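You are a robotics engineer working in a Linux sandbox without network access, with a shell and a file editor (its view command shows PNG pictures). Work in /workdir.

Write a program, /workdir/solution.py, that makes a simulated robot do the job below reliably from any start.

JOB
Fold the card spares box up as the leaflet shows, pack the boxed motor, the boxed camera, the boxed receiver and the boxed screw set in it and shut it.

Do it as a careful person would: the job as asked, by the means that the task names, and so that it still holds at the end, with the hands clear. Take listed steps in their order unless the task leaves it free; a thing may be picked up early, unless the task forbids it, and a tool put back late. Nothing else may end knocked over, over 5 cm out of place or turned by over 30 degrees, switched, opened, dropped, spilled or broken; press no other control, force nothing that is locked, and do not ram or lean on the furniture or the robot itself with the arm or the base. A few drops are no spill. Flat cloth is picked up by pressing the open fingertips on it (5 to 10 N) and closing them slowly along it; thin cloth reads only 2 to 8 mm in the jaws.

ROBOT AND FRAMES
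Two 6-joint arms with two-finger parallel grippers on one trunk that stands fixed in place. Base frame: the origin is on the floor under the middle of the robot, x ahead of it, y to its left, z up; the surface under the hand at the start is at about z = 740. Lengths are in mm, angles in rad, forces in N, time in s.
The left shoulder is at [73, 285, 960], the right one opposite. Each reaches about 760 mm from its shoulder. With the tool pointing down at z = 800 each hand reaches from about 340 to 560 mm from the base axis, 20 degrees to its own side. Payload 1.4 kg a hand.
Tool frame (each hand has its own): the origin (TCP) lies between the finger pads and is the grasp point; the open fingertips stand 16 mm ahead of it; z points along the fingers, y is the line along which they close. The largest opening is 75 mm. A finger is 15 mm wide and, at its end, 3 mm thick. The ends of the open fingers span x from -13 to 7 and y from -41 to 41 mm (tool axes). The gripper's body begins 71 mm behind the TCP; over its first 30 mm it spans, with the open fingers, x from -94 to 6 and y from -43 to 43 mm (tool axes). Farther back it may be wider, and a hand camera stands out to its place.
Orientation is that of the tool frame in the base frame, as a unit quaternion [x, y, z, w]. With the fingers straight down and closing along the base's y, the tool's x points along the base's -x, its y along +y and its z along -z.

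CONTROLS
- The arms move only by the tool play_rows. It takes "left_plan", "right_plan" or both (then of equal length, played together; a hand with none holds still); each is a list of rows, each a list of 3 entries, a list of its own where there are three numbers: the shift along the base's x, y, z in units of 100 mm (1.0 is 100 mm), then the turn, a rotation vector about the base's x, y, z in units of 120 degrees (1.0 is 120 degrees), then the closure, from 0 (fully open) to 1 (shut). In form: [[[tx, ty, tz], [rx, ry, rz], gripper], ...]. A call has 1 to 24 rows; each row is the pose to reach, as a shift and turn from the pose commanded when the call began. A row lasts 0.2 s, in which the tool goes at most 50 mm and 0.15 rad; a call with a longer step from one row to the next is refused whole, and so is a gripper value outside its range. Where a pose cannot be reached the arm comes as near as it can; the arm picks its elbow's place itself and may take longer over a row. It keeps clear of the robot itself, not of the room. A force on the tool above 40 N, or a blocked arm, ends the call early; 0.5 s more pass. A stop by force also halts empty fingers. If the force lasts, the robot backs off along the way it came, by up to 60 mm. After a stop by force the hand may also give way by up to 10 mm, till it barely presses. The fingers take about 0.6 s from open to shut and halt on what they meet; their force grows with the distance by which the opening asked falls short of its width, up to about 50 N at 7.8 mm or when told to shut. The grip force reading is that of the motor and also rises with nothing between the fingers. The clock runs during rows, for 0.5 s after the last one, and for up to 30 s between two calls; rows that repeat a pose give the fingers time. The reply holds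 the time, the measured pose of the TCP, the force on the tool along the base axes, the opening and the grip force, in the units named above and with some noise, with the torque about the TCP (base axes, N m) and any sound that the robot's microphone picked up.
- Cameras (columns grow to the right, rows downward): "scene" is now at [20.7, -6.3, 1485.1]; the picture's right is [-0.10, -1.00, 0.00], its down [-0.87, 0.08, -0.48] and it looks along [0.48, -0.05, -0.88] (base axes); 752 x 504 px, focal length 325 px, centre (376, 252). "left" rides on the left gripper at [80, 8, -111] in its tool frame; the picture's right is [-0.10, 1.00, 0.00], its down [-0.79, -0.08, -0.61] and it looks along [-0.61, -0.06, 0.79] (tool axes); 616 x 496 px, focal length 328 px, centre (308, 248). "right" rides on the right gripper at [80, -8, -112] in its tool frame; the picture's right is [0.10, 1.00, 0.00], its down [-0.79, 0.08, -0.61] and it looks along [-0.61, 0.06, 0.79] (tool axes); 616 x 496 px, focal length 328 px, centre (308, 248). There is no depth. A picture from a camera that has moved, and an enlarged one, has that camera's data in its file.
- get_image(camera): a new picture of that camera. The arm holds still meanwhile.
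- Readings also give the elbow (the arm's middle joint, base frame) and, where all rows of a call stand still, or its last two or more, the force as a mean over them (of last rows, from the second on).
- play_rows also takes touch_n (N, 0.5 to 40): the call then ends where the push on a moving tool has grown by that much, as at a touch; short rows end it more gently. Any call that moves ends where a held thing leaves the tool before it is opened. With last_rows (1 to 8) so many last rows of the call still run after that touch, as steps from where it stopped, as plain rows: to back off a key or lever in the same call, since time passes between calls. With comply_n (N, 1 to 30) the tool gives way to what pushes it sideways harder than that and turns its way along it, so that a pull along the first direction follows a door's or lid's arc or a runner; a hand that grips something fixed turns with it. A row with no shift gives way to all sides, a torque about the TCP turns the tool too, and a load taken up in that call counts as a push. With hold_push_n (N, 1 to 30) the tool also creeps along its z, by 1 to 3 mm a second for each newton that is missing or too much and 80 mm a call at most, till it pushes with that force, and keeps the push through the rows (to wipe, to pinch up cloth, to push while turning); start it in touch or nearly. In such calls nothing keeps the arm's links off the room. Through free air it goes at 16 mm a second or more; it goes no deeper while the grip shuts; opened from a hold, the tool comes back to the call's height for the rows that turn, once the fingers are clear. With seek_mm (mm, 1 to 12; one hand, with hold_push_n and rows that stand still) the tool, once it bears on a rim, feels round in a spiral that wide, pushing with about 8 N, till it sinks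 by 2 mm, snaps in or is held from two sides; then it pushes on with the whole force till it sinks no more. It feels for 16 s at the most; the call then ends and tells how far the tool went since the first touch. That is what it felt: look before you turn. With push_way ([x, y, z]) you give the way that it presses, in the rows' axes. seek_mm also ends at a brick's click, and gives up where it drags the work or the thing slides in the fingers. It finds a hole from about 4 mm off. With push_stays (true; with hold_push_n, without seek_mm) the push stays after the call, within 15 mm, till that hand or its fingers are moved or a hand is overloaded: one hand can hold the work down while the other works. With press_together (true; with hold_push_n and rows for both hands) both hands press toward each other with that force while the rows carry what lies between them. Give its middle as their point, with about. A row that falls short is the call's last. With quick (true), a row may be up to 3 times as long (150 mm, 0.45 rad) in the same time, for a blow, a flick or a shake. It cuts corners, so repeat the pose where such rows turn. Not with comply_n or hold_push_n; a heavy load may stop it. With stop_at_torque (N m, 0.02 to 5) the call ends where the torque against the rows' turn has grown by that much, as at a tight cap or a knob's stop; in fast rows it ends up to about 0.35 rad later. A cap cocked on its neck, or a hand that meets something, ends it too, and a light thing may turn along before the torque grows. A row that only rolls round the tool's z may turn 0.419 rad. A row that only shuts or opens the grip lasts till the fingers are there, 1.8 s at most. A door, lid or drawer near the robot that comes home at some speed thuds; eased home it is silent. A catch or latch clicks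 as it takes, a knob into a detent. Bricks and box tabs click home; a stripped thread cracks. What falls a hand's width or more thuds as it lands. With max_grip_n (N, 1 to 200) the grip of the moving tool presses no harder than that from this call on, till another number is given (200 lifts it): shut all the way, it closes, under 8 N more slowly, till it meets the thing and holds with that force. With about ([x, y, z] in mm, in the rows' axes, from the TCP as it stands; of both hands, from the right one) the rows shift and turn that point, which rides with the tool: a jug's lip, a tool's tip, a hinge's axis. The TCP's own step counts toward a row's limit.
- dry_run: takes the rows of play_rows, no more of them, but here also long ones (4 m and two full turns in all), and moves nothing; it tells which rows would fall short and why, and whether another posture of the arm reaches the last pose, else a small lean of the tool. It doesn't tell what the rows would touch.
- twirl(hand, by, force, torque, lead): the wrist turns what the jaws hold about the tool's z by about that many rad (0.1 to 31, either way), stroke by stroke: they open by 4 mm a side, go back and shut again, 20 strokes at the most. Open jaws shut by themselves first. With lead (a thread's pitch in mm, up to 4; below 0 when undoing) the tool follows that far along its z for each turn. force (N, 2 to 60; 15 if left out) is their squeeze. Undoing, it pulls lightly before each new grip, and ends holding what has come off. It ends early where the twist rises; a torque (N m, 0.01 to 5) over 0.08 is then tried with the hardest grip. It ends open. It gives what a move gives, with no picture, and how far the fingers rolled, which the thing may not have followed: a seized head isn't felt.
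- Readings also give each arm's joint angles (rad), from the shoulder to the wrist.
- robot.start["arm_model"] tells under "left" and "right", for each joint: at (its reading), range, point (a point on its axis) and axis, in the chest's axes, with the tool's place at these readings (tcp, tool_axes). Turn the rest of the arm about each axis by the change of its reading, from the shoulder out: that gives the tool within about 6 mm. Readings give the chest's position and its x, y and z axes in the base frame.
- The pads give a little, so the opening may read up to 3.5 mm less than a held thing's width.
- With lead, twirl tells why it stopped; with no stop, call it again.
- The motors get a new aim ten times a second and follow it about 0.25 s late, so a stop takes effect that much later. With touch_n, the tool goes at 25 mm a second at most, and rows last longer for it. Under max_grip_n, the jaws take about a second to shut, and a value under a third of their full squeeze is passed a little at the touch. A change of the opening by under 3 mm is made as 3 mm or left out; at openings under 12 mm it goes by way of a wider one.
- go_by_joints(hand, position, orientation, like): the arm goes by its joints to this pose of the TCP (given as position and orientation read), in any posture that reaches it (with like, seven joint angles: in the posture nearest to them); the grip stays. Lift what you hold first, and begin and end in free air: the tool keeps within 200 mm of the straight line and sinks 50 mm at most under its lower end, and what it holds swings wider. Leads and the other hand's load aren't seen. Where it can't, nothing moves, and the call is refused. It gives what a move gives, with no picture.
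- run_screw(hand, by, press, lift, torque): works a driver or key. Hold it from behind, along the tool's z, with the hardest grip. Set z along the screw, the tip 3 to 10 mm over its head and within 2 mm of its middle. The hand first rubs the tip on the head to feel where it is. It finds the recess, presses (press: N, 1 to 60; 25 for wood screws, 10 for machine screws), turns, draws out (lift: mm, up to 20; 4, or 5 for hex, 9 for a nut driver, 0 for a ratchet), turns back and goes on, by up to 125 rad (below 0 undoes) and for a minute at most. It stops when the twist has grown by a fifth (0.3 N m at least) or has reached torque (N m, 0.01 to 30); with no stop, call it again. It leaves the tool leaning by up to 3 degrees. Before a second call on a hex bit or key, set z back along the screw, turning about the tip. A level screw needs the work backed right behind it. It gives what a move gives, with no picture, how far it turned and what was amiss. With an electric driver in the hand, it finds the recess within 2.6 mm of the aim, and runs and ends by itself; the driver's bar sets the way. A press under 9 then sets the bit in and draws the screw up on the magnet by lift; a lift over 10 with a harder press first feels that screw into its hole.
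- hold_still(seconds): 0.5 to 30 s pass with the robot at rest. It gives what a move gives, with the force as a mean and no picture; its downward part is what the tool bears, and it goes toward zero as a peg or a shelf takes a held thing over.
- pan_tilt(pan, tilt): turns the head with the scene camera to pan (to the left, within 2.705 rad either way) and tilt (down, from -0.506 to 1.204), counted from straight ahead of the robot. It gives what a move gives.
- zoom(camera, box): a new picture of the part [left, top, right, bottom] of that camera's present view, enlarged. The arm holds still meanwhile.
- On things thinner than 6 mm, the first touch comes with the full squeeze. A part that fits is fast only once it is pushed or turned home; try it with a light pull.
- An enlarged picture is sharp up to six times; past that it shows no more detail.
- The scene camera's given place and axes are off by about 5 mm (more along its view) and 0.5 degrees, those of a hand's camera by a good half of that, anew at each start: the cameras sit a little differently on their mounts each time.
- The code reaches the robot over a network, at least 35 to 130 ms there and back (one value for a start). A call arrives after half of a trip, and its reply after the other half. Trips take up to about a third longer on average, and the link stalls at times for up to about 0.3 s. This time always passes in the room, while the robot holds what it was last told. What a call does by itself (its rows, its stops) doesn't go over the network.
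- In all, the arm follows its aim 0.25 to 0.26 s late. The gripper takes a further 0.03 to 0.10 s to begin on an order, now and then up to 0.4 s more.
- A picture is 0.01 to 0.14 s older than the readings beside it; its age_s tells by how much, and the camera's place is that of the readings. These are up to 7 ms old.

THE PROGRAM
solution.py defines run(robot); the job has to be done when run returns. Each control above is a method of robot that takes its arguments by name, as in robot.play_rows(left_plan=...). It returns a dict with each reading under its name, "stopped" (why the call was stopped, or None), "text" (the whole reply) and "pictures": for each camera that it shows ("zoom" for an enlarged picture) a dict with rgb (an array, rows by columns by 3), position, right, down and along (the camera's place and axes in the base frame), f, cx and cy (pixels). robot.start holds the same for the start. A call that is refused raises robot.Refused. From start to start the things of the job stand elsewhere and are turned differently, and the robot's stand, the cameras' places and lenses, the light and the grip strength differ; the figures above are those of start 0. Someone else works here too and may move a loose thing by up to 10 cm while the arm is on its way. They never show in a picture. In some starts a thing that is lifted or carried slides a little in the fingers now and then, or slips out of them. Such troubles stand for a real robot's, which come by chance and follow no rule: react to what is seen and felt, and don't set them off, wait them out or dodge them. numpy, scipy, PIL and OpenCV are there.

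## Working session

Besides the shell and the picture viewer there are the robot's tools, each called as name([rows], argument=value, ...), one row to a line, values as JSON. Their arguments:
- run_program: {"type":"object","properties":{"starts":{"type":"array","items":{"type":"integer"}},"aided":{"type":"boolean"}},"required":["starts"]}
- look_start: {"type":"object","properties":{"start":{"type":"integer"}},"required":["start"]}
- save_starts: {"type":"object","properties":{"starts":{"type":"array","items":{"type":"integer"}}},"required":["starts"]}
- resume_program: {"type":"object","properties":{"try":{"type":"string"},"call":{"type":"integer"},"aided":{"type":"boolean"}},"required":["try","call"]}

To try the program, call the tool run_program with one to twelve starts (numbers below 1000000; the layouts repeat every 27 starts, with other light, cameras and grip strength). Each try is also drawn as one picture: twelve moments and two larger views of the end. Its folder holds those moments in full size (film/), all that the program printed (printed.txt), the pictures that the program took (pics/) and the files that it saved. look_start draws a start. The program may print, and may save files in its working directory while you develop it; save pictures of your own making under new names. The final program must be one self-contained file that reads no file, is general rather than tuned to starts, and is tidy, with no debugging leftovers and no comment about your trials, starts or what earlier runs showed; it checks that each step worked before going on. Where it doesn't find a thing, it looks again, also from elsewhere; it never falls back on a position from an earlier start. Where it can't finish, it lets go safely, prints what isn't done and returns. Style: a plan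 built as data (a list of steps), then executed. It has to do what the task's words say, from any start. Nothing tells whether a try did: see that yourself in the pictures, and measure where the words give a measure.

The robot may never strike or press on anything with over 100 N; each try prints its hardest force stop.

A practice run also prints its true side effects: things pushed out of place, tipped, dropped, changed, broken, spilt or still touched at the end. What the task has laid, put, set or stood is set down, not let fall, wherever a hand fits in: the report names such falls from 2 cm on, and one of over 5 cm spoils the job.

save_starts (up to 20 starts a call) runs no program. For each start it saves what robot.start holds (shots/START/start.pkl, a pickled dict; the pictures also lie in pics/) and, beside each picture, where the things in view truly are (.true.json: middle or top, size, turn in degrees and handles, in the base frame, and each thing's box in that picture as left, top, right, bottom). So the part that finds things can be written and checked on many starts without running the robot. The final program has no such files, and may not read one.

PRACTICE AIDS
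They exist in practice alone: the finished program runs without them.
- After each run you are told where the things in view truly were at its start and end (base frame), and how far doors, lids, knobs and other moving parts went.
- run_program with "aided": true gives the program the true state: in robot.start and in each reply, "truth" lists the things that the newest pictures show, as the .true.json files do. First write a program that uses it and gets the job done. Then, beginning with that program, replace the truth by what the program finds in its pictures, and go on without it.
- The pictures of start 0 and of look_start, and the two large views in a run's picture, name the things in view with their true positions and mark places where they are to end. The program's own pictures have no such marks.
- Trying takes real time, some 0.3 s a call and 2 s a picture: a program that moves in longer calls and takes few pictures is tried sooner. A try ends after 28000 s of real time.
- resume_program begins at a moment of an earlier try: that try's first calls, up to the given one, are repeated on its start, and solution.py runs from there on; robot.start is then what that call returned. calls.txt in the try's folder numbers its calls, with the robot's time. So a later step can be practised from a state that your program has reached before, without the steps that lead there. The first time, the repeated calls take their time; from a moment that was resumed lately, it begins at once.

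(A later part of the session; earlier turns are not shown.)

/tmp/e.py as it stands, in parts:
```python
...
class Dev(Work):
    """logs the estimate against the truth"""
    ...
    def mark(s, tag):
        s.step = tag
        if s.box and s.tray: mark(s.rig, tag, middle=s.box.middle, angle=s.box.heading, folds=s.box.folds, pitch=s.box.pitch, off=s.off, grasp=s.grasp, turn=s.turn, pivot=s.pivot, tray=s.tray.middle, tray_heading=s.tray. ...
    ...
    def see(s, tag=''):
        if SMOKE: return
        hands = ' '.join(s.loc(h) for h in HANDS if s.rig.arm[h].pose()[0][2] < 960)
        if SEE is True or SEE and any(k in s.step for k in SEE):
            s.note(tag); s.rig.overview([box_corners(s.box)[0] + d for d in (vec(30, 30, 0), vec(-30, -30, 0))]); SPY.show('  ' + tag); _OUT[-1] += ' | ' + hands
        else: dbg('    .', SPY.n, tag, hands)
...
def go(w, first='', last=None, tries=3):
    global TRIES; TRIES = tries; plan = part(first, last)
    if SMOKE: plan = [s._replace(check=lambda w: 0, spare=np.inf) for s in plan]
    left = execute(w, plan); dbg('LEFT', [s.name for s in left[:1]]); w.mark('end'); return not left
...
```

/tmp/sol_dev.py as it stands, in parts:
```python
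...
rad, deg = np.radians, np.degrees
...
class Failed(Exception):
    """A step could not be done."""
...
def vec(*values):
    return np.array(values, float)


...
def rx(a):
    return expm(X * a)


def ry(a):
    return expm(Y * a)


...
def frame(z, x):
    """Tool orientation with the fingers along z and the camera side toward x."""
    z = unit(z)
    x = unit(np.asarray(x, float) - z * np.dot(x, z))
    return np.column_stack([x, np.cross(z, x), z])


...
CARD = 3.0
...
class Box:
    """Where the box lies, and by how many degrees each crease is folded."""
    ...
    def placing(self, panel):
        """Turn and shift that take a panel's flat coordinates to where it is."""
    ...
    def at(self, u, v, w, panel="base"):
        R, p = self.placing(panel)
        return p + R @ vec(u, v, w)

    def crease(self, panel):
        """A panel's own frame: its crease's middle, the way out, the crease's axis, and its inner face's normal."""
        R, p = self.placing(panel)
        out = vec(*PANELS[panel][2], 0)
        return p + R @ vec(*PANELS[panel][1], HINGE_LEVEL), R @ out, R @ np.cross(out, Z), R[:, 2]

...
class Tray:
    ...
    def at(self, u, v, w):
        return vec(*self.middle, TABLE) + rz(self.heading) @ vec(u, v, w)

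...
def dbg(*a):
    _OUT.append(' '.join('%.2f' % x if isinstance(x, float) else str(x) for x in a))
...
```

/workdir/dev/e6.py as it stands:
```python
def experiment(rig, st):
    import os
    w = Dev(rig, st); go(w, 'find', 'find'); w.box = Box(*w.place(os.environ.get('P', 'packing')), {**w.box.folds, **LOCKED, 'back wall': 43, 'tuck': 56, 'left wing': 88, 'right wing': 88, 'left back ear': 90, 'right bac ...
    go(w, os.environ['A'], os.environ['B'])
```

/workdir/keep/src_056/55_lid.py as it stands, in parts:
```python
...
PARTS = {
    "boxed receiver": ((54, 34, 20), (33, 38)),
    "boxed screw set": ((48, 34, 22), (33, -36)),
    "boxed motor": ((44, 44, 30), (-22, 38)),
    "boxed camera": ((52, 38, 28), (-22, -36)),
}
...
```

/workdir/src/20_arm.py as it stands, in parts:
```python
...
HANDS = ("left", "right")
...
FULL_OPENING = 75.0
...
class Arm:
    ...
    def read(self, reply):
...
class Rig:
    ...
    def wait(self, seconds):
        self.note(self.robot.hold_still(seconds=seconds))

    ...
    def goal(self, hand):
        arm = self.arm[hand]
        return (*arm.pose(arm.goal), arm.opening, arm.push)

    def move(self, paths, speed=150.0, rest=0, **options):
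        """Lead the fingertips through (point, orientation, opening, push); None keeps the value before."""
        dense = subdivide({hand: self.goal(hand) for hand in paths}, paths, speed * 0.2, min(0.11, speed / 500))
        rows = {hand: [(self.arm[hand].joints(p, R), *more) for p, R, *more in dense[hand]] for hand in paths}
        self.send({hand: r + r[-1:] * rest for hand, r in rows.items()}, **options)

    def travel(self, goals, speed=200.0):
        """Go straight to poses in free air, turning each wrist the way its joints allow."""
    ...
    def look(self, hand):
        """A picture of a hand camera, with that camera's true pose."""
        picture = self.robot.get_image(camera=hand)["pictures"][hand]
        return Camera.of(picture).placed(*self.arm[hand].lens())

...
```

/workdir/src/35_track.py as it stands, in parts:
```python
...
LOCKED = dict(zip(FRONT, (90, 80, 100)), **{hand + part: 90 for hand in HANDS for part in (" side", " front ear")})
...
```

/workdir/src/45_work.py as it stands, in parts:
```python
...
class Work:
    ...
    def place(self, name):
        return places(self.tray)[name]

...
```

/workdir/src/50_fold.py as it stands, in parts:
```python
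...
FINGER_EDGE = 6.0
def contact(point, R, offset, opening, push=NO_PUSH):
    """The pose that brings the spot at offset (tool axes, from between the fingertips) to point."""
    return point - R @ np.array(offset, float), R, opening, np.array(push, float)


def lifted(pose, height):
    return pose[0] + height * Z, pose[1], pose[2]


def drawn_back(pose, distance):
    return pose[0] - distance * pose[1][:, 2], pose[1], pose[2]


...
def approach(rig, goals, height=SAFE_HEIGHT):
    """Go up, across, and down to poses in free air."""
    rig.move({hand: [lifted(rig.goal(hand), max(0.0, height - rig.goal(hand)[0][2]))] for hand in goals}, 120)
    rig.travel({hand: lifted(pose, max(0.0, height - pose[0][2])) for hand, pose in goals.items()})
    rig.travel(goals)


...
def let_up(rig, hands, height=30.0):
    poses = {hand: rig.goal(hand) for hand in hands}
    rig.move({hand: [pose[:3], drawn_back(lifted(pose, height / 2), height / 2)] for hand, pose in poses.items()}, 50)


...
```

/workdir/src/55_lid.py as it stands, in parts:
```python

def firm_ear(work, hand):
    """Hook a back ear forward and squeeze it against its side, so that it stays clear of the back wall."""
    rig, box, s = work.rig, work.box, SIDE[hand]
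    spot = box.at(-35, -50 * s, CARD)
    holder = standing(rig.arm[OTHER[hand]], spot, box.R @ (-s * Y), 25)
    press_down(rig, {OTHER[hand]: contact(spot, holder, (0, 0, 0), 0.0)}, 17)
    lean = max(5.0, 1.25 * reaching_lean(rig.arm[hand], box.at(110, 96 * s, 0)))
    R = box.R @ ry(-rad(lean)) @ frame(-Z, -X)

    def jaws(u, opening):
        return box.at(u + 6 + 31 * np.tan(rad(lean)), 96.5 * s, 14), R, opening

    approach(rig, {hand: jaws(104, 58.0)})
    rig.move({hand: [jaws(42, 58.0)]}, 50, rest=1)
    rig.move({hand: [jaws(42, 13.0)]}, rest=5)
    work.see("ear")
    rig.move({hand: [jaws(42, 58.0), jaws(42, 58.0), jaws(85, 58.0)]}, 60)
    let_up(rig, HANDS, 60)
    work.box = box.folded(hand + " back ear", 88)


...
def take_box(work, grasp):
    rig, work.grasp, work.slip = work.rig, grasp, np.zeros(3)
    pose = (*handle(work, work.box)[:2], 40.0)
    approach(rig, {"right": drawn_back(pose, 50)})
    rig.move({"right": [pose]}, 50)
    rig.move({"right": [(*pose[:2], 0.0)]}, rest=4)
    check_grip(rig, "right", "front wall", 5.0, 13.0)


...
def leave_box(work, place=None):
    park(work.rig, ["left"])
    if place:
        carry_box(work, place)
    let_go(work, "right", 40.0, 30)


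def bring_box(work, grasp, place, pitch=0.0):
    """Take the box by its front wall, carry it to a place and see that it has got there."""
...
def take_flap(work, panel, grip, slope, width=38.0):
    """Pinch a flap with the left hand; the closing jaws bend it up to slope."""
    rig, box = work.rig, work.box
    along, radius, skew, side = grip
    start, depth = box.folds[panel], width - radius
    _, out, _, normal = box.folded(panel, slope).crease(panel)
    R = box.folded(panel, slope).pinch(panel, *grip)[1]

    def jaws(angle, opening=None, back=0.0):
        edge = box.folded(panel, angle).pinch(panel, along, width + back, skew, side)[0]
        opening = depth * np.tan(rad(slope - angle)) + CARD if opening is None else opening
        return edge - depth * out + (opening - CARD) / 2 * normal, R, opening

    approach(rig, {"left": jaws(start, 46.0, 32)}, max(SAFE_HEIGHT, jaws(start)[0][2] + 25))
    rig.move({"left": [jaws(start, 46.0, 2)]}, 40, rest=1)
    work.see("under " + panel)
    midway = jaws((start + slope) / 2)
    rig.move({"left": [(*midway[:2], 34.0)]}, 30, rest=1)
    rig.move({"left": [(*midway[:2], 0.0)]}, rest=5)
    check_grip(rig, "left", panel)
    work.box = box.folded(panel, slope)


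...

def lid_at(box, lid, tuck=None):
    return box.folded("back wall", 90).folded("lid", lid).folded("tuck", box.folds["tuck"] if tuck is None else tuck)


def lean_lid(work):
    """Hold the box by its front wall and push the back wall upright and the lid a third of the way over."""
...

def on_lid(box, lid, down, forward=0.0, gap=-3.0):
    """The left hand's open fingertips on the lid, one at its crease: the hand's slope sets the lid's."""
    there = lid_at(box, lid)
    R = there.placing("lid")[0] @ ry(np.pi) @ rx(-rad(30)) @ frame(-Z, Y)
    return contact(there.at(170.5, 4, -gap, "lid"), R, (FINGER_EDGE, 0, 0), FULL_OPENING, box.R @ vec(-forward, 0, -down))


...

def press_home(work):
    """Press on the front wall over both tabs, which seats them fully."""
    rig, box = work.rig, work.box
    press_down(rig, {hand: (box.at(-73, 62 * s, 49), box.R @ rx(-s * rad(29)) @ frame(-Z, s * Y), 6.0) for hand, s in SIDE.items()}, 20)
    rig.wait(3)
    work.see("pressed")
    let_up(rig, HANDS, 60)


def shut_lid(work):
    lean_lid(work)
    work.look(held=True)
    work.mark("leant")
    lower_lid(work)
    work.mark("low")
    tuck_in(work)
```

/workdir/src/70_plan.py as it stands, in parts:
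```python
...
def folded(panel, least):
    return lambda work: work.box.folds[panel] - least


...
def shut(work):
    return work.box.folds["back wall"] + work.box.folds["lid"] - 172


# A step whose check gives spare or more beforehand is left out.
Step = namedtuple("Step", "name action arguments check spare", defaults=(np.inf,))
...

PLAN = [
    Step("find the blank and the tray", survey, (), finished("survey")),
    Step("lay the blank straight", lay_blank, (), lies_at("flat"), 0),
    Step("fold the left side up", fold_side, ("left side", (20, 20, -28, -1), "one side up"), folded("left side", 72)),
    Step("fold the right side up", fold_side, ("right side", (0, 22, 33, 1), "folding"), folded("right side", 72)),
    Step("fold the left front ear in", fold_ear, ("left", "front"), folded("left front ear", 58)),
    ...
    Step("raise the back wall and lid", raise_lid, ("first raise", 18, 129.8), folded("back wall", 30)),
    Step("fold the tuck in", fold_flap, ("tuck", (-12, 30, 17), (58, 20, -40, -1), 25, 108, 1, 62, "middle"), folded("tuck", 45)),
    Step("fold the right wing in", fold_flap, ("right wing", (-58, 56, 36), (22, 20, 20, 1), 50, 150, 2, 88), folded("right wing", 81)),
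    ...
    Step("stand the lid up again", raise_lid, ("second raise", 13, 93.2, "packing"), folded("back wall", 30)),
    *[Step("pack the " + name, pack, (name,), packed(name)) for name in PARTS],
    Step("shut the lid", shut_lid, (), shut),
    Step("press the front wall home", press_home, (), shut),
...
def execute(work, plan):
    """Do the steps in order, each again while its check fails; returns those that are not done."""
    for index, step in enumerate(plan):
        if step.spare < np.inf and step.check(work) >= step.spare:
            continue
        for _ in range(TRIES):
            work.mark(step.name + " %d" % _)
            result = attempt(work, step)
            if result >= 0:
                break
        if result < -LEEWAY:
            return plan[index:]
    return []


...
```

```bash
cd /workdir && python3 - <<'E'
import re
def sub(f,a,b):
    t=open(f).read(); assert t.count(a)==1,(f,a,t.count(a)); open(f,'w').write(t.replace(a,b))
f='src/55_lid.py'
sub(f,'''    rig, work.grasp, work.slip = work.rig, grasp, np.zeros(3)
    pose =''','''    rig, work.slip = work.rig, np.zeros(3)
    work.grasp = (*grasp[:2], 37) if work.finished & set(PARTS) else grasp
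    pose =''')
t=open(f).read()
a=t.index('def on_lid('); b=t.index('def press_home(')
t=t[:a]+'''def on_lid(box, lid, down, forward=0.0, rise=0.0):
    """The left hand's open fingertips on the lid, one at its crease: the hand's slope sets the lid's."""
    there = lid_at(box, lid)
    R = there.placing("lid")[0] @ ry(np.pi) @ rx(-rad(30)) @ frame(-Z, Y)
    return contact(there.at(168.5, 4, 0, "lid") + rise * Z, R, (FINGER_EDGE, 0, 0), FULL_OPENING, box.R @ vec(-forward, 0, -down))


def lower_lid(work):
    """The right hand draws the lid down with a fingertip on either side of its edge; then the left one holds it there."""
    rig, box = work.rig, work.box
    start = box.folds["back wall"] + box.folds["lid"] - 90

    def astride(lid, force=0.0, gap=0.0):
        there = lid_at(box, lid)
        turn = box.R @ ry(-rad(np.interp(lid, (28, 66), (-2, 9))))
        point = there.at(np.interp(lid, (28, 55), (276, 270)), -34, 0, "tuck") + 11 * turn[:, 0] + gap * Z
        return contact(point, turn @ rx(rad(44)) @ frame(-Z, -Y), (FINGER_EDGE, 0, 0), 22.0, force * there.crease("tuck")[3])

    approach(rig, {"right": astride(start, 0, 22)[:3]}, astride(start, 0, 26)[0][2])
    work.see("above")
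    rig.move({"right": [astride(start), astride(start + 5, 1.5)]}, 30, rest=1)
    work.see("astride")
    rig.move({"left": [lifted(drawn_back(rig.goal("left"), 25), 15)]}, 60)
    rig.move({"right": [astride(lid, 1.5) for lid in np.linspace(start + 5, 64, 5)]}, 40)
    work.see("alone")
    rig.travel({"left": lifted(on_lid(box, 85, 0), 85)})
    rig.move({"left": [on_lid(box, 68, 0, rise=18)]}, 80)
    rig.move({"left": [on_lid(box, 68, force) for force in (0, 0, 1.5, 3, 4.5)]}, 30, rest=1)
    work.see("backed")
    rig.move({"right": [astride(64, 0, 16)]}, 40)
    work.box = lid_at(box, 69)
    work.see("held")


def tuck_in(work):
    """Sweep the tuck in with the flat of a finger, and shut the lid past it."""
    rig, box = work.rig, work.box

    def paddle(u, w, lean, push):
        R = box.R @ ry(-rad(lean)) @ rx(rad(38)) @ frame(-Z, -Y)
        return box.at(u, 8, w), R, 0.0, box.R @ vec(push, 0, 0.35 * push)

    def reached():
        return box.R.T @ (rig.arm["right"].pose()[0] - box.at(0, 0, 0))

    def hold(push):
        """The left hand aims at the height at which it is felt to bear, so that it presses no harder than meant."""
        rise = np.clip((rig.arm["left"].pose()[0] - on_lid(box, 68, 0)[0])[2], -4, 5)
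        return on_lid(box, 68, 4.5 + 0.7 * push, 0.9 * push, rise)

    def sweep():
        height = 63.0
        rig.move({"left": [hold(0)], "right": [paddle(-104, height, -6, 0)]}, 40, rest=1)
        work.see("before")
        for u, lean, push in [(-92, -6, 0.5), (-84, 0, 2.5), (-79, 7, 3.5), (-73, 14, 4.5), (-63, 23, 5.8)]:
            height += np.clip(0.7 * (63 - reached()[2]), -2, 5)
            rig.move({"left": [hold(push)], "right": [paddle(u, height, lean, push)]}, 20, rest=1)
            work.see("sweep")
        if reached()[0] < -71:
            raise Failed("the tuck did not go in behind the front wall")
        return height

    rig.move({"right": [paddle(-100, 104, 0, 0), paddle(-106, 84, -4, 0)]}, 50)
    for last in (False, False, True):
        try:
            height = sweep()
            break
        except Failed as trouble:
            dbg("again", trouble)
            if last:
                raise
    rig.move({"left": [on_lid(box, 76, 14, 6), on_lid(box, 83, 18, 5)],
              "right": [paddle(-65, height / 2 + 29, 24, 5.5), paddle(-70, 58, 25, 4.5)]}, 15, rest=2)
    work.see("in")
    free = paddle(-82, 64, 25, 0)
    rig.move({"left": [on_lid(box, 83, 18, 1), on_lid(box, 83, 18)], "right": [free, drawn_back(free, 30)]}, 30)
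    work.see("off")


def press_lid(work):
    rig, box = work.rig, work.box
    rig.move({"left": [on_lid(box, 89, 18)]}, 15, rest=2)
    work.see("home")
    rig.wait(15)
    let_up(rig, HANDS, 80)
    work.box = lid_at(box, 92, 85)


def lay_lid_back(work):
    """Push the lid back down to the table, which takes the bend out of its crease."""
    bring_box(work, (-60, 56, 37), "second raise")
    rig, box = work.rig, work.box

    def finger(back, lid, gap=0.0):
        there = box.folded("back wall", back).folded("lid", lid)
        R = box.R @ ry(-rad(np.interp(back + lid, (10, 100), (25, 60)))) @ frame(-Z, Y)
        return there.at(175, 45, CARD + gap, "lid"), R, 0.0, -1.5 * there.crease("lid")[3] * (gap == 0)

    back, lid = box.folds["back wall"], box.folds["lid"]
    before = finger(back, lid, 12)
    approach(rig, {"left": drawn_back(before, 70)})
    rig.move({"left": [before]}, 60)
    rig.move({"left": [finger(back * share, lid) for share in np.linspace(1, 0, 5)] + [finger(0, 6)]}, 40, rest=5)
    work.see("back")
    let_up(rig, ["left"], 90)
    work.box = box.folded("back wall", 4).folded("lid", 8)
    leave_box(work)


'''+t[b:]
sub_old=t[t.index('def shut_lid('):]
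t=t.replace(sub_old,'''def shut_lid(work):
    if lid_angle(work) > AJAR:
        approach(work.rig, {"left": on_lid(work.box, 85, 0, rise=25)})
    else:
        lean_lid(work)
        work.look(held=True)
        work.mark("leant")
        lower_lid(work)
        work.mark("low")
        tuck_in(work)
    press_lid(work)
''')
t=t.replace('''def lid_at(box''','''def lid_angle(work):
    return work.box.folds["back wall"] + work.box.folds["lid"]


def lid_at(box''')
t=t.replace('''

def firm_ear(''','''

# A lid that stays farther over than this by itself has its tuck in.
AJAR = 155.0


def firm_ear(''',1)
open(f,'w').write(t)
f='src/70_plan.py'
sub(f,'''    return work.box.folds["back wall"] + work.box.folds["lid"] - 172
''','''    return lid_angle(work) - 172


def lid_straight(work):
    return 0 if lid_angle(work) > AJAR else 18 - work.box.folds["lid"]
''')
t=open(f).read()
a=t.index('# A step whose check'); b=t.index('PLAN = [')
t=t[:a]+'''# A step whose check gives spare or more beforehand is left out; mending lists what comes before a new try of it.
Step = namedtuple("Step", "name action arguments check spare mending", defaults=(np.inf, ()))
TRIES, LEEWAY = 3, 6.0

LID_FLAPS = [
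    Step("fold the tuck in", fold_flap, ("tuck", (-12, 30, 17), (58, 20, -40, -1), 25, 108, 1, 62, "middle"), folded("tuck", 45), 0),
    Step("fold the right wing in", fold_flap, ("right wing", (-58, 56, 36), (22, 20, 20, 1), 50, 150, 2, 88), folded("right wing", 81), 0),
    Step("fold the left wing in", fold_flap, ("left wing", (-40, 38, 17), (0, 20, -28, -1), 50, 150, 2, 88), folded("left wing", 81), 0),
    Step("stand the lid up again", raise_lid, ("second raise", 13, 93.2, "packing"), folded("back wall", 30), 0),
]

'''+t[b:]
a=t.index('    Step("fold the tuck in"',t.index('PLAN = [')); b=t.index('    *[Step("pack')
t=t[:a]+'    *LID_FLAPS,\n'+t[b:]
t=t.replace('''    Step("shut the lid", shut_lid, (), shut),''','''    Step("shut the lid", shut_lid, (), shut, mending=[Step("lay the lid back", lay_lid_back, (), lid_straight, 0), *LID_FLAPS]),''')
t=t.replace('''        for _ in range(TRIES):
            work.mark(step.name + " %d" % _)
''','''        for count in range(TRIES):
            if count:
                execute(work, step.mending)
            work.mark(step.name + " %d" % count)
''')
open(f,'w').write(t)
E
cat > dev/e3.py <<'E'
SEE = ['shut', 'leant', 'low', 'lay the lid']
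def experiment(rig, st):
    go(Dev(rig, st))
E
cat > dev/e7.py <<'E'
def experiment(rig, st):
    import os
    w = Dev(rig, st); go(w, 'find', 'find'); w.finished |= set(PARTS); w.box = Box(*w.place('shutting'), {**w.box.folds, **LOCKED, 'back wall': 50, 'lid': float(os.environ.get('LID', 40)), 'tuck': 56, 'left wing': 88, 'right wing': 88, 'left back ear': 90, 'right back ear': 90})
    execute(w, [s._replace(check=lambda w: 0, spare=np.inf) for s in PLAN[-2].mending])
E
export OMP_NUM_THREADS=1 OPENBLAS_NUM_THREADS=1
V=1 A=shut B=shut LAY="0 2 9 10 13 20 21 25" dev/go dev/e6.py; V=1 LAY="0 2 9 10 13 20 21 25" dev/go dev/e7.py
```

```text
plate right aim approach:3<take_box:4<bring_box:7 13:-1 25:1 21:2 0:5 (4) cam
hands lower_lid:18<shut_lid:7 10:15 2:15 21:16 0:16 25:16 13:16 (8) finger/body
hands aim sweep:6<tuck_in:31<shut_lid:9 2:3 10:4 0:4 13:5 25:5 21:8 (7) finger/finger
hands aim tuck_in:37<shut_lid:9 10:1 0:1 20:2 13:2 9:2 21:3 (8) body/finger
hands aim lower_lid:18<shut_lid:7 2:9 10:10 (2) finger/body
plate right aim approach:4<take_box:4<bring_box:7 13:4 25:6 (2) body
plate right aim take_box:5<bring_box:7<lean_lid:2 13:5 (1) wrist
plate right aim take_box:6<bring_box:7<lean_lid:2 13:5 (1) wrist
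tub left approach:4<lean_lid:13<shut_lid:4 21:18 (1) body
smoke done 42 calls 399 rows
limit left j2 take_flap:17<fold_flap:3 9:-11 20:-11 2:-1 0:1 (4) [541. 226. 831.]
limit left j2 take_flap:18<fold_flap:3 9:-11 20:-11 2:-1 0:1 (4) [537. 237. 810.]
limit left j2 bend:6<fold_flap:5 2:-12 0:-11 9:-11 20:-11 (4) [558. 286. 807.]
plate right aim approach:3<take_box:4<bring_box:7 0:1 (1) cam
plate right aim carry_box:3<bring_box:9<fold_flap:2 9:1 13:2 25:2 0:2 21:6 (5) pitchlink
plate right aim approach:2<take_flap:13<fold_flap:3 9:1 13:2 25:2 0:2 21:6 (5) pitchlink
plate right aim approach:3<take_flap:13<fold_flap:3 9:1 13:2 25:2 0:2 21:6 (5) pitchlink
plate right aim approach:4<take_flap:13<fold_flap:3 9:1 13:2 25:2 0:2 21:6 (5) pitchlink
plate right aim take_flap:14<fold_flap:3 9:1 13:2 25:2 0:2 21:6 (5) pitchlink
plate right aim take_flap:17<fold_flap:3 9:1 13:2 25:2 0:2 21:6 (5) pitchlink
plate right aim take_flap:18<fold_flap:3 9:1 13:2 25:2 0:2 21:6 (5) pitchlink
plate right aim bend:6<fold_flap:5 9:4 0:4 25:4 13:4 (4) pitchlink
hands bend:6<fold_flap:7 20:1 9:2 2:11 0:14 25:14 (5) elbow/motor
hands bend:6<fold_flap:11 20:1 9:2 2:11 0:14 25:14 (5) elbow/motor
hands aim lay_lid_back:13 2:14 (1) body/finger
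parts right take_box:5<bring_box:7<lay_lid_back:2 25:-7 10:-1 13:0 9:3 20:3 21:3 (6) 
parts right take_box:6<bring_box:7<lay_lid_back:2 25:-11 13:-3 9:-1 20:-1 21:-1 10:-1 (6) 
parts right carry_box:3<bring_box:9<lay_lid_back:2 21:-11 10:-11 9:-9 25:-8 13:-8 20:0 (6) 
parts right approach:2<lay_lid_back:12 21:-11 10:-11 9:-9 13:-6 25:-5 20:0 (6) 
parts right approach:3<lay_lid_back:12 21:-11 10:-11 9:-9 13:-6 25:-5 20:0 (6) 
parts right approach:4<lay_lid_back:12 21:-11 10:-11 9:-9 13:-6 25:-5 20:0 (6) 
parts right lay_lid_back:13 21:-11 10:-11 9:-9 13:-6 25:-5 20:0 (6) 
parts right lay_lid_back:14 21:-11 10:-11 9:-9 13:-6 25:-5 20:0 (6) 
parts right let_up:2<lay_lid_back:16 21:-11 10:-11 9:-9 13:-6 25:-5 20:0 (6) 
parts right park:1<leave_box:1<lay_lid_back:18 21:-11 10:-11 9:-9 13:-6 25:-5 20:0 (6) 
parts right let_go:3<leave_box:4<lay_lid_back:18 21:-11 10:-11 9:-9 13:-6 25:-5 20:0 (6) 
parts right withdraw:3<let_go:4<leave_box:4 21:-11 10:-11 9:-9 13:-6 25:-5 20:0 (6) 
limit left j3 approach:3<take_flap:13<fold_flap:3 20:-11 21:-2 9:2 (3) [522. 230. 889.]
limit left j2 approach:3<take_flap:13<fold_flap:3 9:-11 20:-11 (2) [533. 238. 872.]
limit left j2 approach:4<take_flap:13<fold_flap:3 9:-11 20:-11 (2) [536. 229. 862.]
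limit left j2 take_flap:14<fold_flap:3 9:-11 20:-11 (2) [537. 228. 855.]
hands aim bend:6<fold_flap:7 9:-5 20:3 (2) elbow/motor
tub left take_flap:17<fold_flap:3 10:12 21:18 (2) cam
tub left take_flap:18<fold_flap:3 10:12 21:18 (2) cam
tub left bend:6<fold_flap:5 10:7 21:12 13:18 (3) cam
plate right aim raise_lid:21 13:5 (1) wrist
limit left j3 approach:4<take_flap:13<fold_flap:3 21:-2 (1) [497. 380. 871.]
limit left j3 take_flap:14<fold_flap:3 21:0 (1) [495. 378. 863.]
limit left j3 take_flap:17<fold_flap:3 21:-2 (1) [503. 392. 817.]
limit left j3 take_flap:18<fold_flap:3 21:-2 (1) [503. 392. 817.]
limit left j3 bend:6<fold_flap:5 21:-7 (1) [506. 397. 812.]
smoke done 112 calls 1239 rows
```

```bash
cd /workdir && export OMP_NUM_THREADS=1 OPENBLAS_NUM_THREADS=1; python3 - <<'E'
f='src/55_lid.py'; t=open(f).read()
t=t.replace('''    start, depth = box.folds[panel], width - radius
''','''    start, depth = box.folds[panel], width - radius
    slope = max(slope, start + 20)
''')
open(f,'w').write(t)
E
cp -r src /tmp/src_new; cp keep/src_068/* src/; V=1 A=shut B=shut LAY="0 2 10 13 21 6" dev/go dev/e6.py | grep hands; cp /tmp/src_new/* src/; rm -r /tmp/src_new; echo; V=1 LAY="0 2 9 10 13 20 21 25" dev/go dev/e7.py | grep -v "^parts\|^plate"
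```

```text
hands lower_lid:18<shut_lid:4 10:14 2:14 21:14 0:14 6:14 13:14 (6) finger/body
hands aim lower_lid:18<shut_lid:4 2:6 10:7 0:15 (3) finger/finger
hands aim tuck_in:17<shut_lid:6 10:1 13:2 2:3 0:4 6:4 21:4 (6) finger/finger
hands aim tuck_in:24<shut_lid:6 10:1 6:2 2:2 13:2 21:3 0:3 (6) finger/finger

hands bend:6<fold_flap:7 20:1 9:2 2:11 0:14 25:14 (5) elbow/motor
hands bend:6<fold_flap:11 20:1 9:2 2:11 0:14 25:14 (5) elbow/motor
hands aim lay_lid_back:13 2:14 (1) body/finger
hands aim bend:6<fold_flap:7 9:-5 20:3 (2) elbow/motor
smoke done 112 calls 1215 rows
```

```bash
cd /workdir && export OMP_NUM_THREADS=1 OPENBLAS_NUM_THREADS=1
LAY="9 20 10 19" dev/go dev/e3.py
```

```text
lag right fold_side:left side:one side up 19:-135 10:-135 9:-134 20:-129 (4) turn 22 j3 9
lag right fold_ear:left front ear 19:-105 9:-103 10:-101 (3) turn 16 j1 7
limit left j2 fold_ear:left back ear 9:-11 20:-11 (2) [522. 179. 871.]
hands fold_ear:left back ear 9:12 20:13 19:15 (3) finger/body
hands aim fold_ear:left back ear 9:11 (1) finger/body
limit left j2 fold_ear:right back ear 20:-11 9:-3 (2) [497. 112. 875.]
tub left raise_front 9:14 10:17 20:17 (3) motor
lag right raise_front 10:-137 19:-136 9:-135 20:-134 (4) turn 21 j1 9
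lag right roll_front 10:-137 19:-136 9:-136 20:-135 (4) turn 21 j1 8
hands aim roll_front 9:12 (1) body/finger
lag right firm_ear 19:-115 9:-113 10:-110 20:-98 (4) turn 19 j1 7
plate right aim raise_lid:first raise 19:-1 9:2 (2) wrist
plate right aim fold_flap:right wing 9:0 19:1 (2) pitchlink
hands fold_flap:right wing 10:3 20:3 19:5 9:6 (4) cam/motor
hands fold_flap:left wing 20:9 9:12 (2) elbow/motor
hands aim fold_flap:left wing 9:7 20:14 (2) elbow/motor
plate right aim raise_lid:second raise 19:2 9:6 (2) wrist
hands shut_lid 10:15 19:15 20:16 9:16 (4) finger/body
hands aim shut_lid 10:1 20:2 19:2 9:2 (4) body/finger
hands aim press_home 19:14 9:15 (2) finger/finger
lag right press_home 9:-132 19:-125 10:-116 20:-114 (4) turn 25 j3 12
limit left j3 fold_side:right side:folding 20:2 (1) [338.  17. 882.]
limit left j3 fold_ear:left back ear 20:-2 (1) [510. 177. 883.]
limit left j2 firm_ear 20:2 (1) [512. 142. 874.]
limit right j2 fold_ear:left front ear 10:-3 (1) [416. 113. 868.]
limit right j2 fold_ear:left back ear 10:-10 (1) [489.  85. 869.]
limit right j2 firm_ear 10:-10 (1) [490.  37. 872.]
tub left raise_lid:first raise 10:13 19:17 (2) motor
parts left fold_side:right side:folding 19:5 (1) 
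plate right aim fold_ear:right front ear 19:4 (1) body
plate right aim shut_lid 19:-1 (1) cam
smoke done 381 calls 3993 rows
```

run_program(starts=[13,16,19,21,22,20,9,25,26,10], aided=true)

```text
start 13: the program ran to its end; ended at 1187 s after 481 calls; force stops 0; side effects: none; picture: runs/069_start13/film.png
truly, at the start (base frame, mm): card spares box middle [395.0, 168.0, 741.0], turned -79.0 degrees; boxed motor middle [300.0, -57.0, 759.0], turned -91.0 degrees; card spares box inside top [396.0, 168.0, 743.0], turned -79.0 degrees; boxed camera middle [304.0, -147.0, 758.0], turned -84.0 degrees; boxed receiver middle [392.0, -55.0, 754.0], turned -91.0 degrees; boxed screw set middle [396.0, -145.0, 755.0], turned -83.0 degrees; order tray middle [348.0, -101.0, 745.0], turned -87.0 degrees; card spares box front wall middle [297.0, 150.0, 741.0], turned to -0.0 degrees (shut 90.0, open 0.0); card spares box wall top middle [272.0, 145.0, 741.0], turned to -0.0 degrees (shut 90.0, open 0.0); card spares box inner wall middle [247.0, 140.0, 741.0], turned to 0.0 degrees (shut 90.0, open 0.0); card spares box right front ear middle [317.0, 32.0, 741.0], turned to -0.0 degrees (shut 90.0, open 0.0); card spares box right side middle [417.0, 51.0, 741.0], turned to 0.0 degrees (shut 90.0, open 0.0); card spares box left front ear middle [272.0, 266.0, 741.0], turned to -0.0 degrees (shut 90.0, open 0.0); card spares box left side middle [372.0, 285.0, 741.0], turned to 0.0 degrees (shut 90.0, open 0.0); card spares box back wall middle [492.0, 187.0, 741.0], turned to -0.0 degrees (shut 90.0, open 0.0); card spares box right back ear middle [513.0, 70.0, 741.0], turned to 0.0 degrees (shut 90.0, open 0.0)
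truly, at the end (base frame, mm): card spares box middle [366.0, 156.0, 741.0], turned -74.0 degrees; boxed motor middle [340.0, 188.0, 758.0], turned -76.0 degrees; card spares box inside top [368.0, 156.0, 743.0], turned -74.0 degrees; boxed receiver middle [390.0, 204.0, 753.0], turned -75.0 degrees; boxed screw set middle [409.0, 130.0, 754.0], turned -74.0 degrees; card spares box left side middle [340.0, 248.0, 764.0], turned to 90.0 degrees (shut 90.0, open 0.0); card spares box left lid wing middle [346.0, 246.0, 766.0], turned to 87.7 degrees (shut 90.0, open 0.0); card spares box left back ear middle [417.0, 244.0, 764.0], turned to 89.4 degrees (shut 90.0, open 0.0); card spares box lid middle [373.0, 158.0, 783.0], turned to 95.2 degrees (shut 90.0, open 0.0); card spares box wall top middle [296.0, 135.0, 786.0], turned to 93.9 degrees (shut 90.0, open 0.0); card spares box inner wall middle [299.0, 136.0, 764.0], turned to 86.7 degrees (shut 90.0, open 0.0); card spares box lid flap middle [303.0, 138.0, 762.0], turned to 82.6 degrees (shut 90.0, open 0.0); card spares box front wall middle [292.0, 135.0, 764.0], turned to 89.4 degrees (shut 90.0, open 0.0); card spares box back wall middle [441.0, 177.0, 764.0], turned to 87.3 degrees (shut 90.0, open 0.0); order tray middle [336.0, -106.0, 745.0], turned -81.0 degrees; landing pad middle [558.0, -263.0, 764.0], its own corners [[566.0, -269.0, 741.0], [483.0, -175.0, 750.0], [546.0, -212.0, 830.0], [661.0, -377.0, 741.0]], 19% lying open
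truly, parts that move: card spares box front wall turns from 90 (shut) to 0 (open) degrees: -0 at the start, -0 to 98.4 on the way, 89.4 at the end; card spares box wall top turns from 90 (shut) to 0 (open) degrees: -0 at the start, -0 to 97.8 on the way, 93.9 at the end; card spares box inner wall turns from 90 (shut) to 0 (open) degrees: 0 at the start, 0 to 108.6 on the way, 86.7 at the end; card spares box right front ear turns from 90 (shut) to 0 (open) degrees: -0 at the start, -27.5 to 157.7 on the way, 89.6 at the end; card spares box right side turns from 90 (shut) to 0 (open) degrees: 0 at the start, 0 to 147.4 on the way, 89.8 at the end; card spares box left front ear turns from 90 (shut) to 0 (open) degrees: -0 at the start, -24.2 to 142.6 on the way, 89.6 at the end; card spares box left side turns from 90 (shut) to 0 (open) degrees: 0 at the start, 0 to 146.4 on the way, 90 at the end; card spares box back wall turns from 90 (shut) to 0 (open) degrees: -0 at the start, -0.1 to 90.8 on the way, 87.3 at the end

start 16: the program ran to its end; ended at 1346 s after 570 calls; force stops 0; side effects: none; picture: runs/069_start16/film.png
truly, at the start (base frame, mm): card spares box middle [453.0, 171.0, 741.0], turned -73.0 degrees; boxed motor middle [362.0, -68.0, 759.0], turned -96.0 degrees; card spares box inside top [454.0, 171.0, 743.0], turned -73.0 degrees; boxed camera middle [359.0, -158.0, 758.0], turned -89.0 degrees; boxed receiver middle [454.0, -74.0, 754.0], turned -96.0 degrees; boxed screw set middle [451.0, -164.0, 755.0], turned -89.0 degrees; card spares box inner wall middle [308.0, 127.0, 741.0], turned to 0.0 degrees (shut 90.0, open 0.0); card spares box wall top middle [333.0, 134.0, 741.0], turned to -0.0 degrees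 (shut 90.0, open 0.0); card spares box front wall middle [358.0, 142.0, 741.0], turned to -0.0 degrees (shut 90.0, open 0.0); card spares box right front ear middle [390.0, 27.0, 741.0], turned to -0.0 degrees (shut 90.0, open 0.0); card spares box left front ear middle [321.0, 255.0, 741.0], turned to -0.0 degrees (shut 90.0, open 0.0); card spares box right side middle [487.0, 57.0, 741.0], turned to 0.0 degrees (shut 90.0, open 0.0); card spares box left side middle [418.0, 285.0, 741.0], turned to 0.0 degrees (shut 90.0, open 0.0); order tray middle [407.0, -116.0, 745.0], turned -92.0 degrees; card spares box back wall middle [548.0, 200.0, 741.0], turned to -0.0 degrees (shut 90.0, open 0.0); card spares box right back ear middle [581.0, 86.0, 741.0], turned to 0.0 degrees (shut 90.0, open 0.0)
truly, at the end (base frame, mm): card spares box middle [376.0, 143.0, 741.0], turned -83.0 degrees; card spares box inside top [378.0, 144.0, 743.0], turned -83.0 degrees; boxed receiver middle [406.0, 185.0, 753.0], turned -83.0 degrees; boxed screw set middle [414.0, 112.0, 754.0], turned -83.0 degrees; card spares box left side middle [364.0, 239.0, 764.0], turned to 89.9 degrees (shut 90.0, open 0.0); card spares box left lid wing middle [369.0, 236.0, 766.0], turned to 87.8 degrees (shut 90.0, open 0.0); card spares box left front ear middle [295.0, 202.0, 764.0], turned to 89.6 degrees (shut 90.0, open 0.0); card spares box left back ear middle [440.0, 223.0, 764.0], turned to 89.4 degrees (shut 90.0, open 0.0); card spares box wall top middle [303.0, 134.0, 786.0], turned to 93.7 degrees (shut 90.0, open 0.0); card spares box lid middle [383.0, 144.0, 783.0], turned to 95.2 degrees (shut 90.0, open 0.0); card spares box inner wall middle [306.0, 135.0, 764.0], turned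 to 86.8 degrees (shut 90.0, open 0.0); card spares box front wall middle [300.0, 134.0, 764.0], turned to 89.4 degrees (shut 90.0, open 0.0); card spares box lid flap middle [311.0, 135.0, 762.0], turned to 82.6 degrees (shut 90.0, open 0.0); card spares box back wall middle [453.0, 153.0, 764.0], turned to 87.3 degrees (shut 90.0, open 0.0); order tray middle [407.0, -116.0, 745.0], turned -92.0 degrees; card spares box right front ear middle [312.0, 67.0, 764.0], turned to 89.6 degrees (shut 90.0, open 0.0)
truly, parts that move: card spares box inner wall turns from 90 (shut) to 0 (open) degrees: 0 at the start, 0 to 109.6 on the way, 86.8 at the end; card spares box wall top turns from 90 (shut) to 0 (open) degrees: -0 at the start, -0.1 to 97.2 on the way, 93.7 at the end; card spares box front wall turns from 90 (shut) to 0 (open) degrees: -0 at the start, -0 to 98.8 on the way, 89.4 at the end; card spares box right front ear turns from 90 (shut) to 0 (open) degrees: -0 at the start, -25.6 to 158.3 on the way, 89.6 at the end; card spares box left front ear turns from 90 (shut) to 0 (open) degrees: -0 at the start, -21.2 to 140.9 on the way, 89.6 at the end; card spares box right side turns from 90 (shut) to 0 (open) degrees: 0 at the start, 0 to 146.8 on the way, 89.7 at the end; card spares box left side turns from 90 (shut) to 0 (open) degrees: 0 at the start, 0 to 145.3 on the way, 89.9 at the end; card spares box back wall turns from 90 (shut) to 0 (open) degrees: -0 at the start, -0.2 to 90.7 on the way, 87.3 at the end
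shut the lid: stopped in row 5 (right hand): the arm was blocked (hand on something outside); the commanded pose is now the measured one

start 19: the program ran to its end; ended at 1659 s after 716 calls; force stops 0; side effects: none; picture: runs/069_start19/film.png
truly, at the start (base frame, mm): card spares box middle [456.0, 191.0, 741.0], turned -72.0 degrees; boxed motor middle [353.0, -53.0, 759.0], turned -101.0 degrees; card spares box inside top [458.0, 192.0, 743.0], turned -72.0 degrees; boxed camera middle [342.0, -142.0, 758.0], turned -93.0 degrees; boxed receiver middle [445.0, -66.0, 754.0], turned -101.0 degrees; boxed screw set middle [433.0, -155.0, 755.0], turned -93.0 degrees; card spares box inner wall middle [314.0, 144.0, 741.0], turned to 0.0 degrees (shut 90.0, open 0.0); card spares box wall top middle [338.0, 152.0, 741.0], turned to -0.0 degrees (shut 90.0, open 0.0); card spares box front wall middle [362.0, 160.0, 741.0], turned to -0.0 degrees (shut 90.0, open 0.0); card spares box right front ear middle [398.0, 46.0, 741.0], turned to -0.0 degrees (shut 90.0, open 0.0); card spares box left front ear middle [322.0, 272.0, 741.0], turned to -0.0 degrees (shut 90.0, open 0.0); card spares box right side middle [494.0, 78.0, 741.0], turned to 0.0 degrees (shut 90.0, open 0.0); order tray middle [393.0, -104.0, 745.0], turned -97.0 degrees; card spares box left side middle [419.0, 304.0, 741.0], turned to 0.0 degrees (shut 90.0, open 0.0); card spares box back wall middle [551.0, 223.0, 741.0], turned to -0.0 degrees (shut 90.0, open 0.0); card spares box right back ear middle [588.0, 110.0, 741.0], turned to 0.0 degrees (shut 90.0, open 0.0)
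truly, at the end (base frame, mm): card spares box middle [384.0, 167.0, 741.0], turned -75.0 degrees; card spares box inside top [385.0, 167.0, 743.0], turned -75.0 degrees; boxed receiver middle [408.0, 211.0, 753.0], turned -76.0 degrees; card spares box left lid wing middle [364.0, 258.0, 767.0], turned to 87.8 degrees (shut 90.0, open 0.0); card spares box left side middle [359.0, 260.0, 764.0], turned to 89.7 degrees (shut 90.0, open 0.0); card spares box left front ear middle [295.0, 213.0, 764.0], turned to 89.6 degrees (shut 90.0, open 0.0); card spares box left back ear middle [436.0, 255.0, 764.0], turned to 89.4 degrees (shut 90.0, open 0.0); card spares box wall top middle [313.0, 148.0, 786.0], turned to 93.7 degrees (shut 90.0, open 0.0); card spares box lid middle [391.0, 169.0, 784.0], turned to 94.5 degrees (shut 90.0, open 0.0); card spares box lid flap middle [320.0, 150.0, 764.0], turned to 83.5 degrees (shut 90.0, open 0.0); card spares box inner wall middle [316.0, 149.0, 764.0], turned to 86.8 degrees (shut 90.0, open 0.0); card spares box front wall middle [310.0, 147.0, 764.0], turned to 89.4 degrees (shut 90.0, open 0.0); card spares box back wall middle [459.0, 187.0, 764.0], turned to 87.3 degrees (shut 90.0, open 0.0); card spares box right front ear middle [330.0, 82.0, 764.0], turned to 89.6 degrees (shut 90.0, open 0.0); card spares box right back ear middle [473.0, 117.0, 764.0], turned to 89.4 degrees (shut 90.0, open 0.0); card spares box right lid wing middle [412.0, 79.0, 767.0], turned to 87.9 degrees (shut 90.0, open 0.0)
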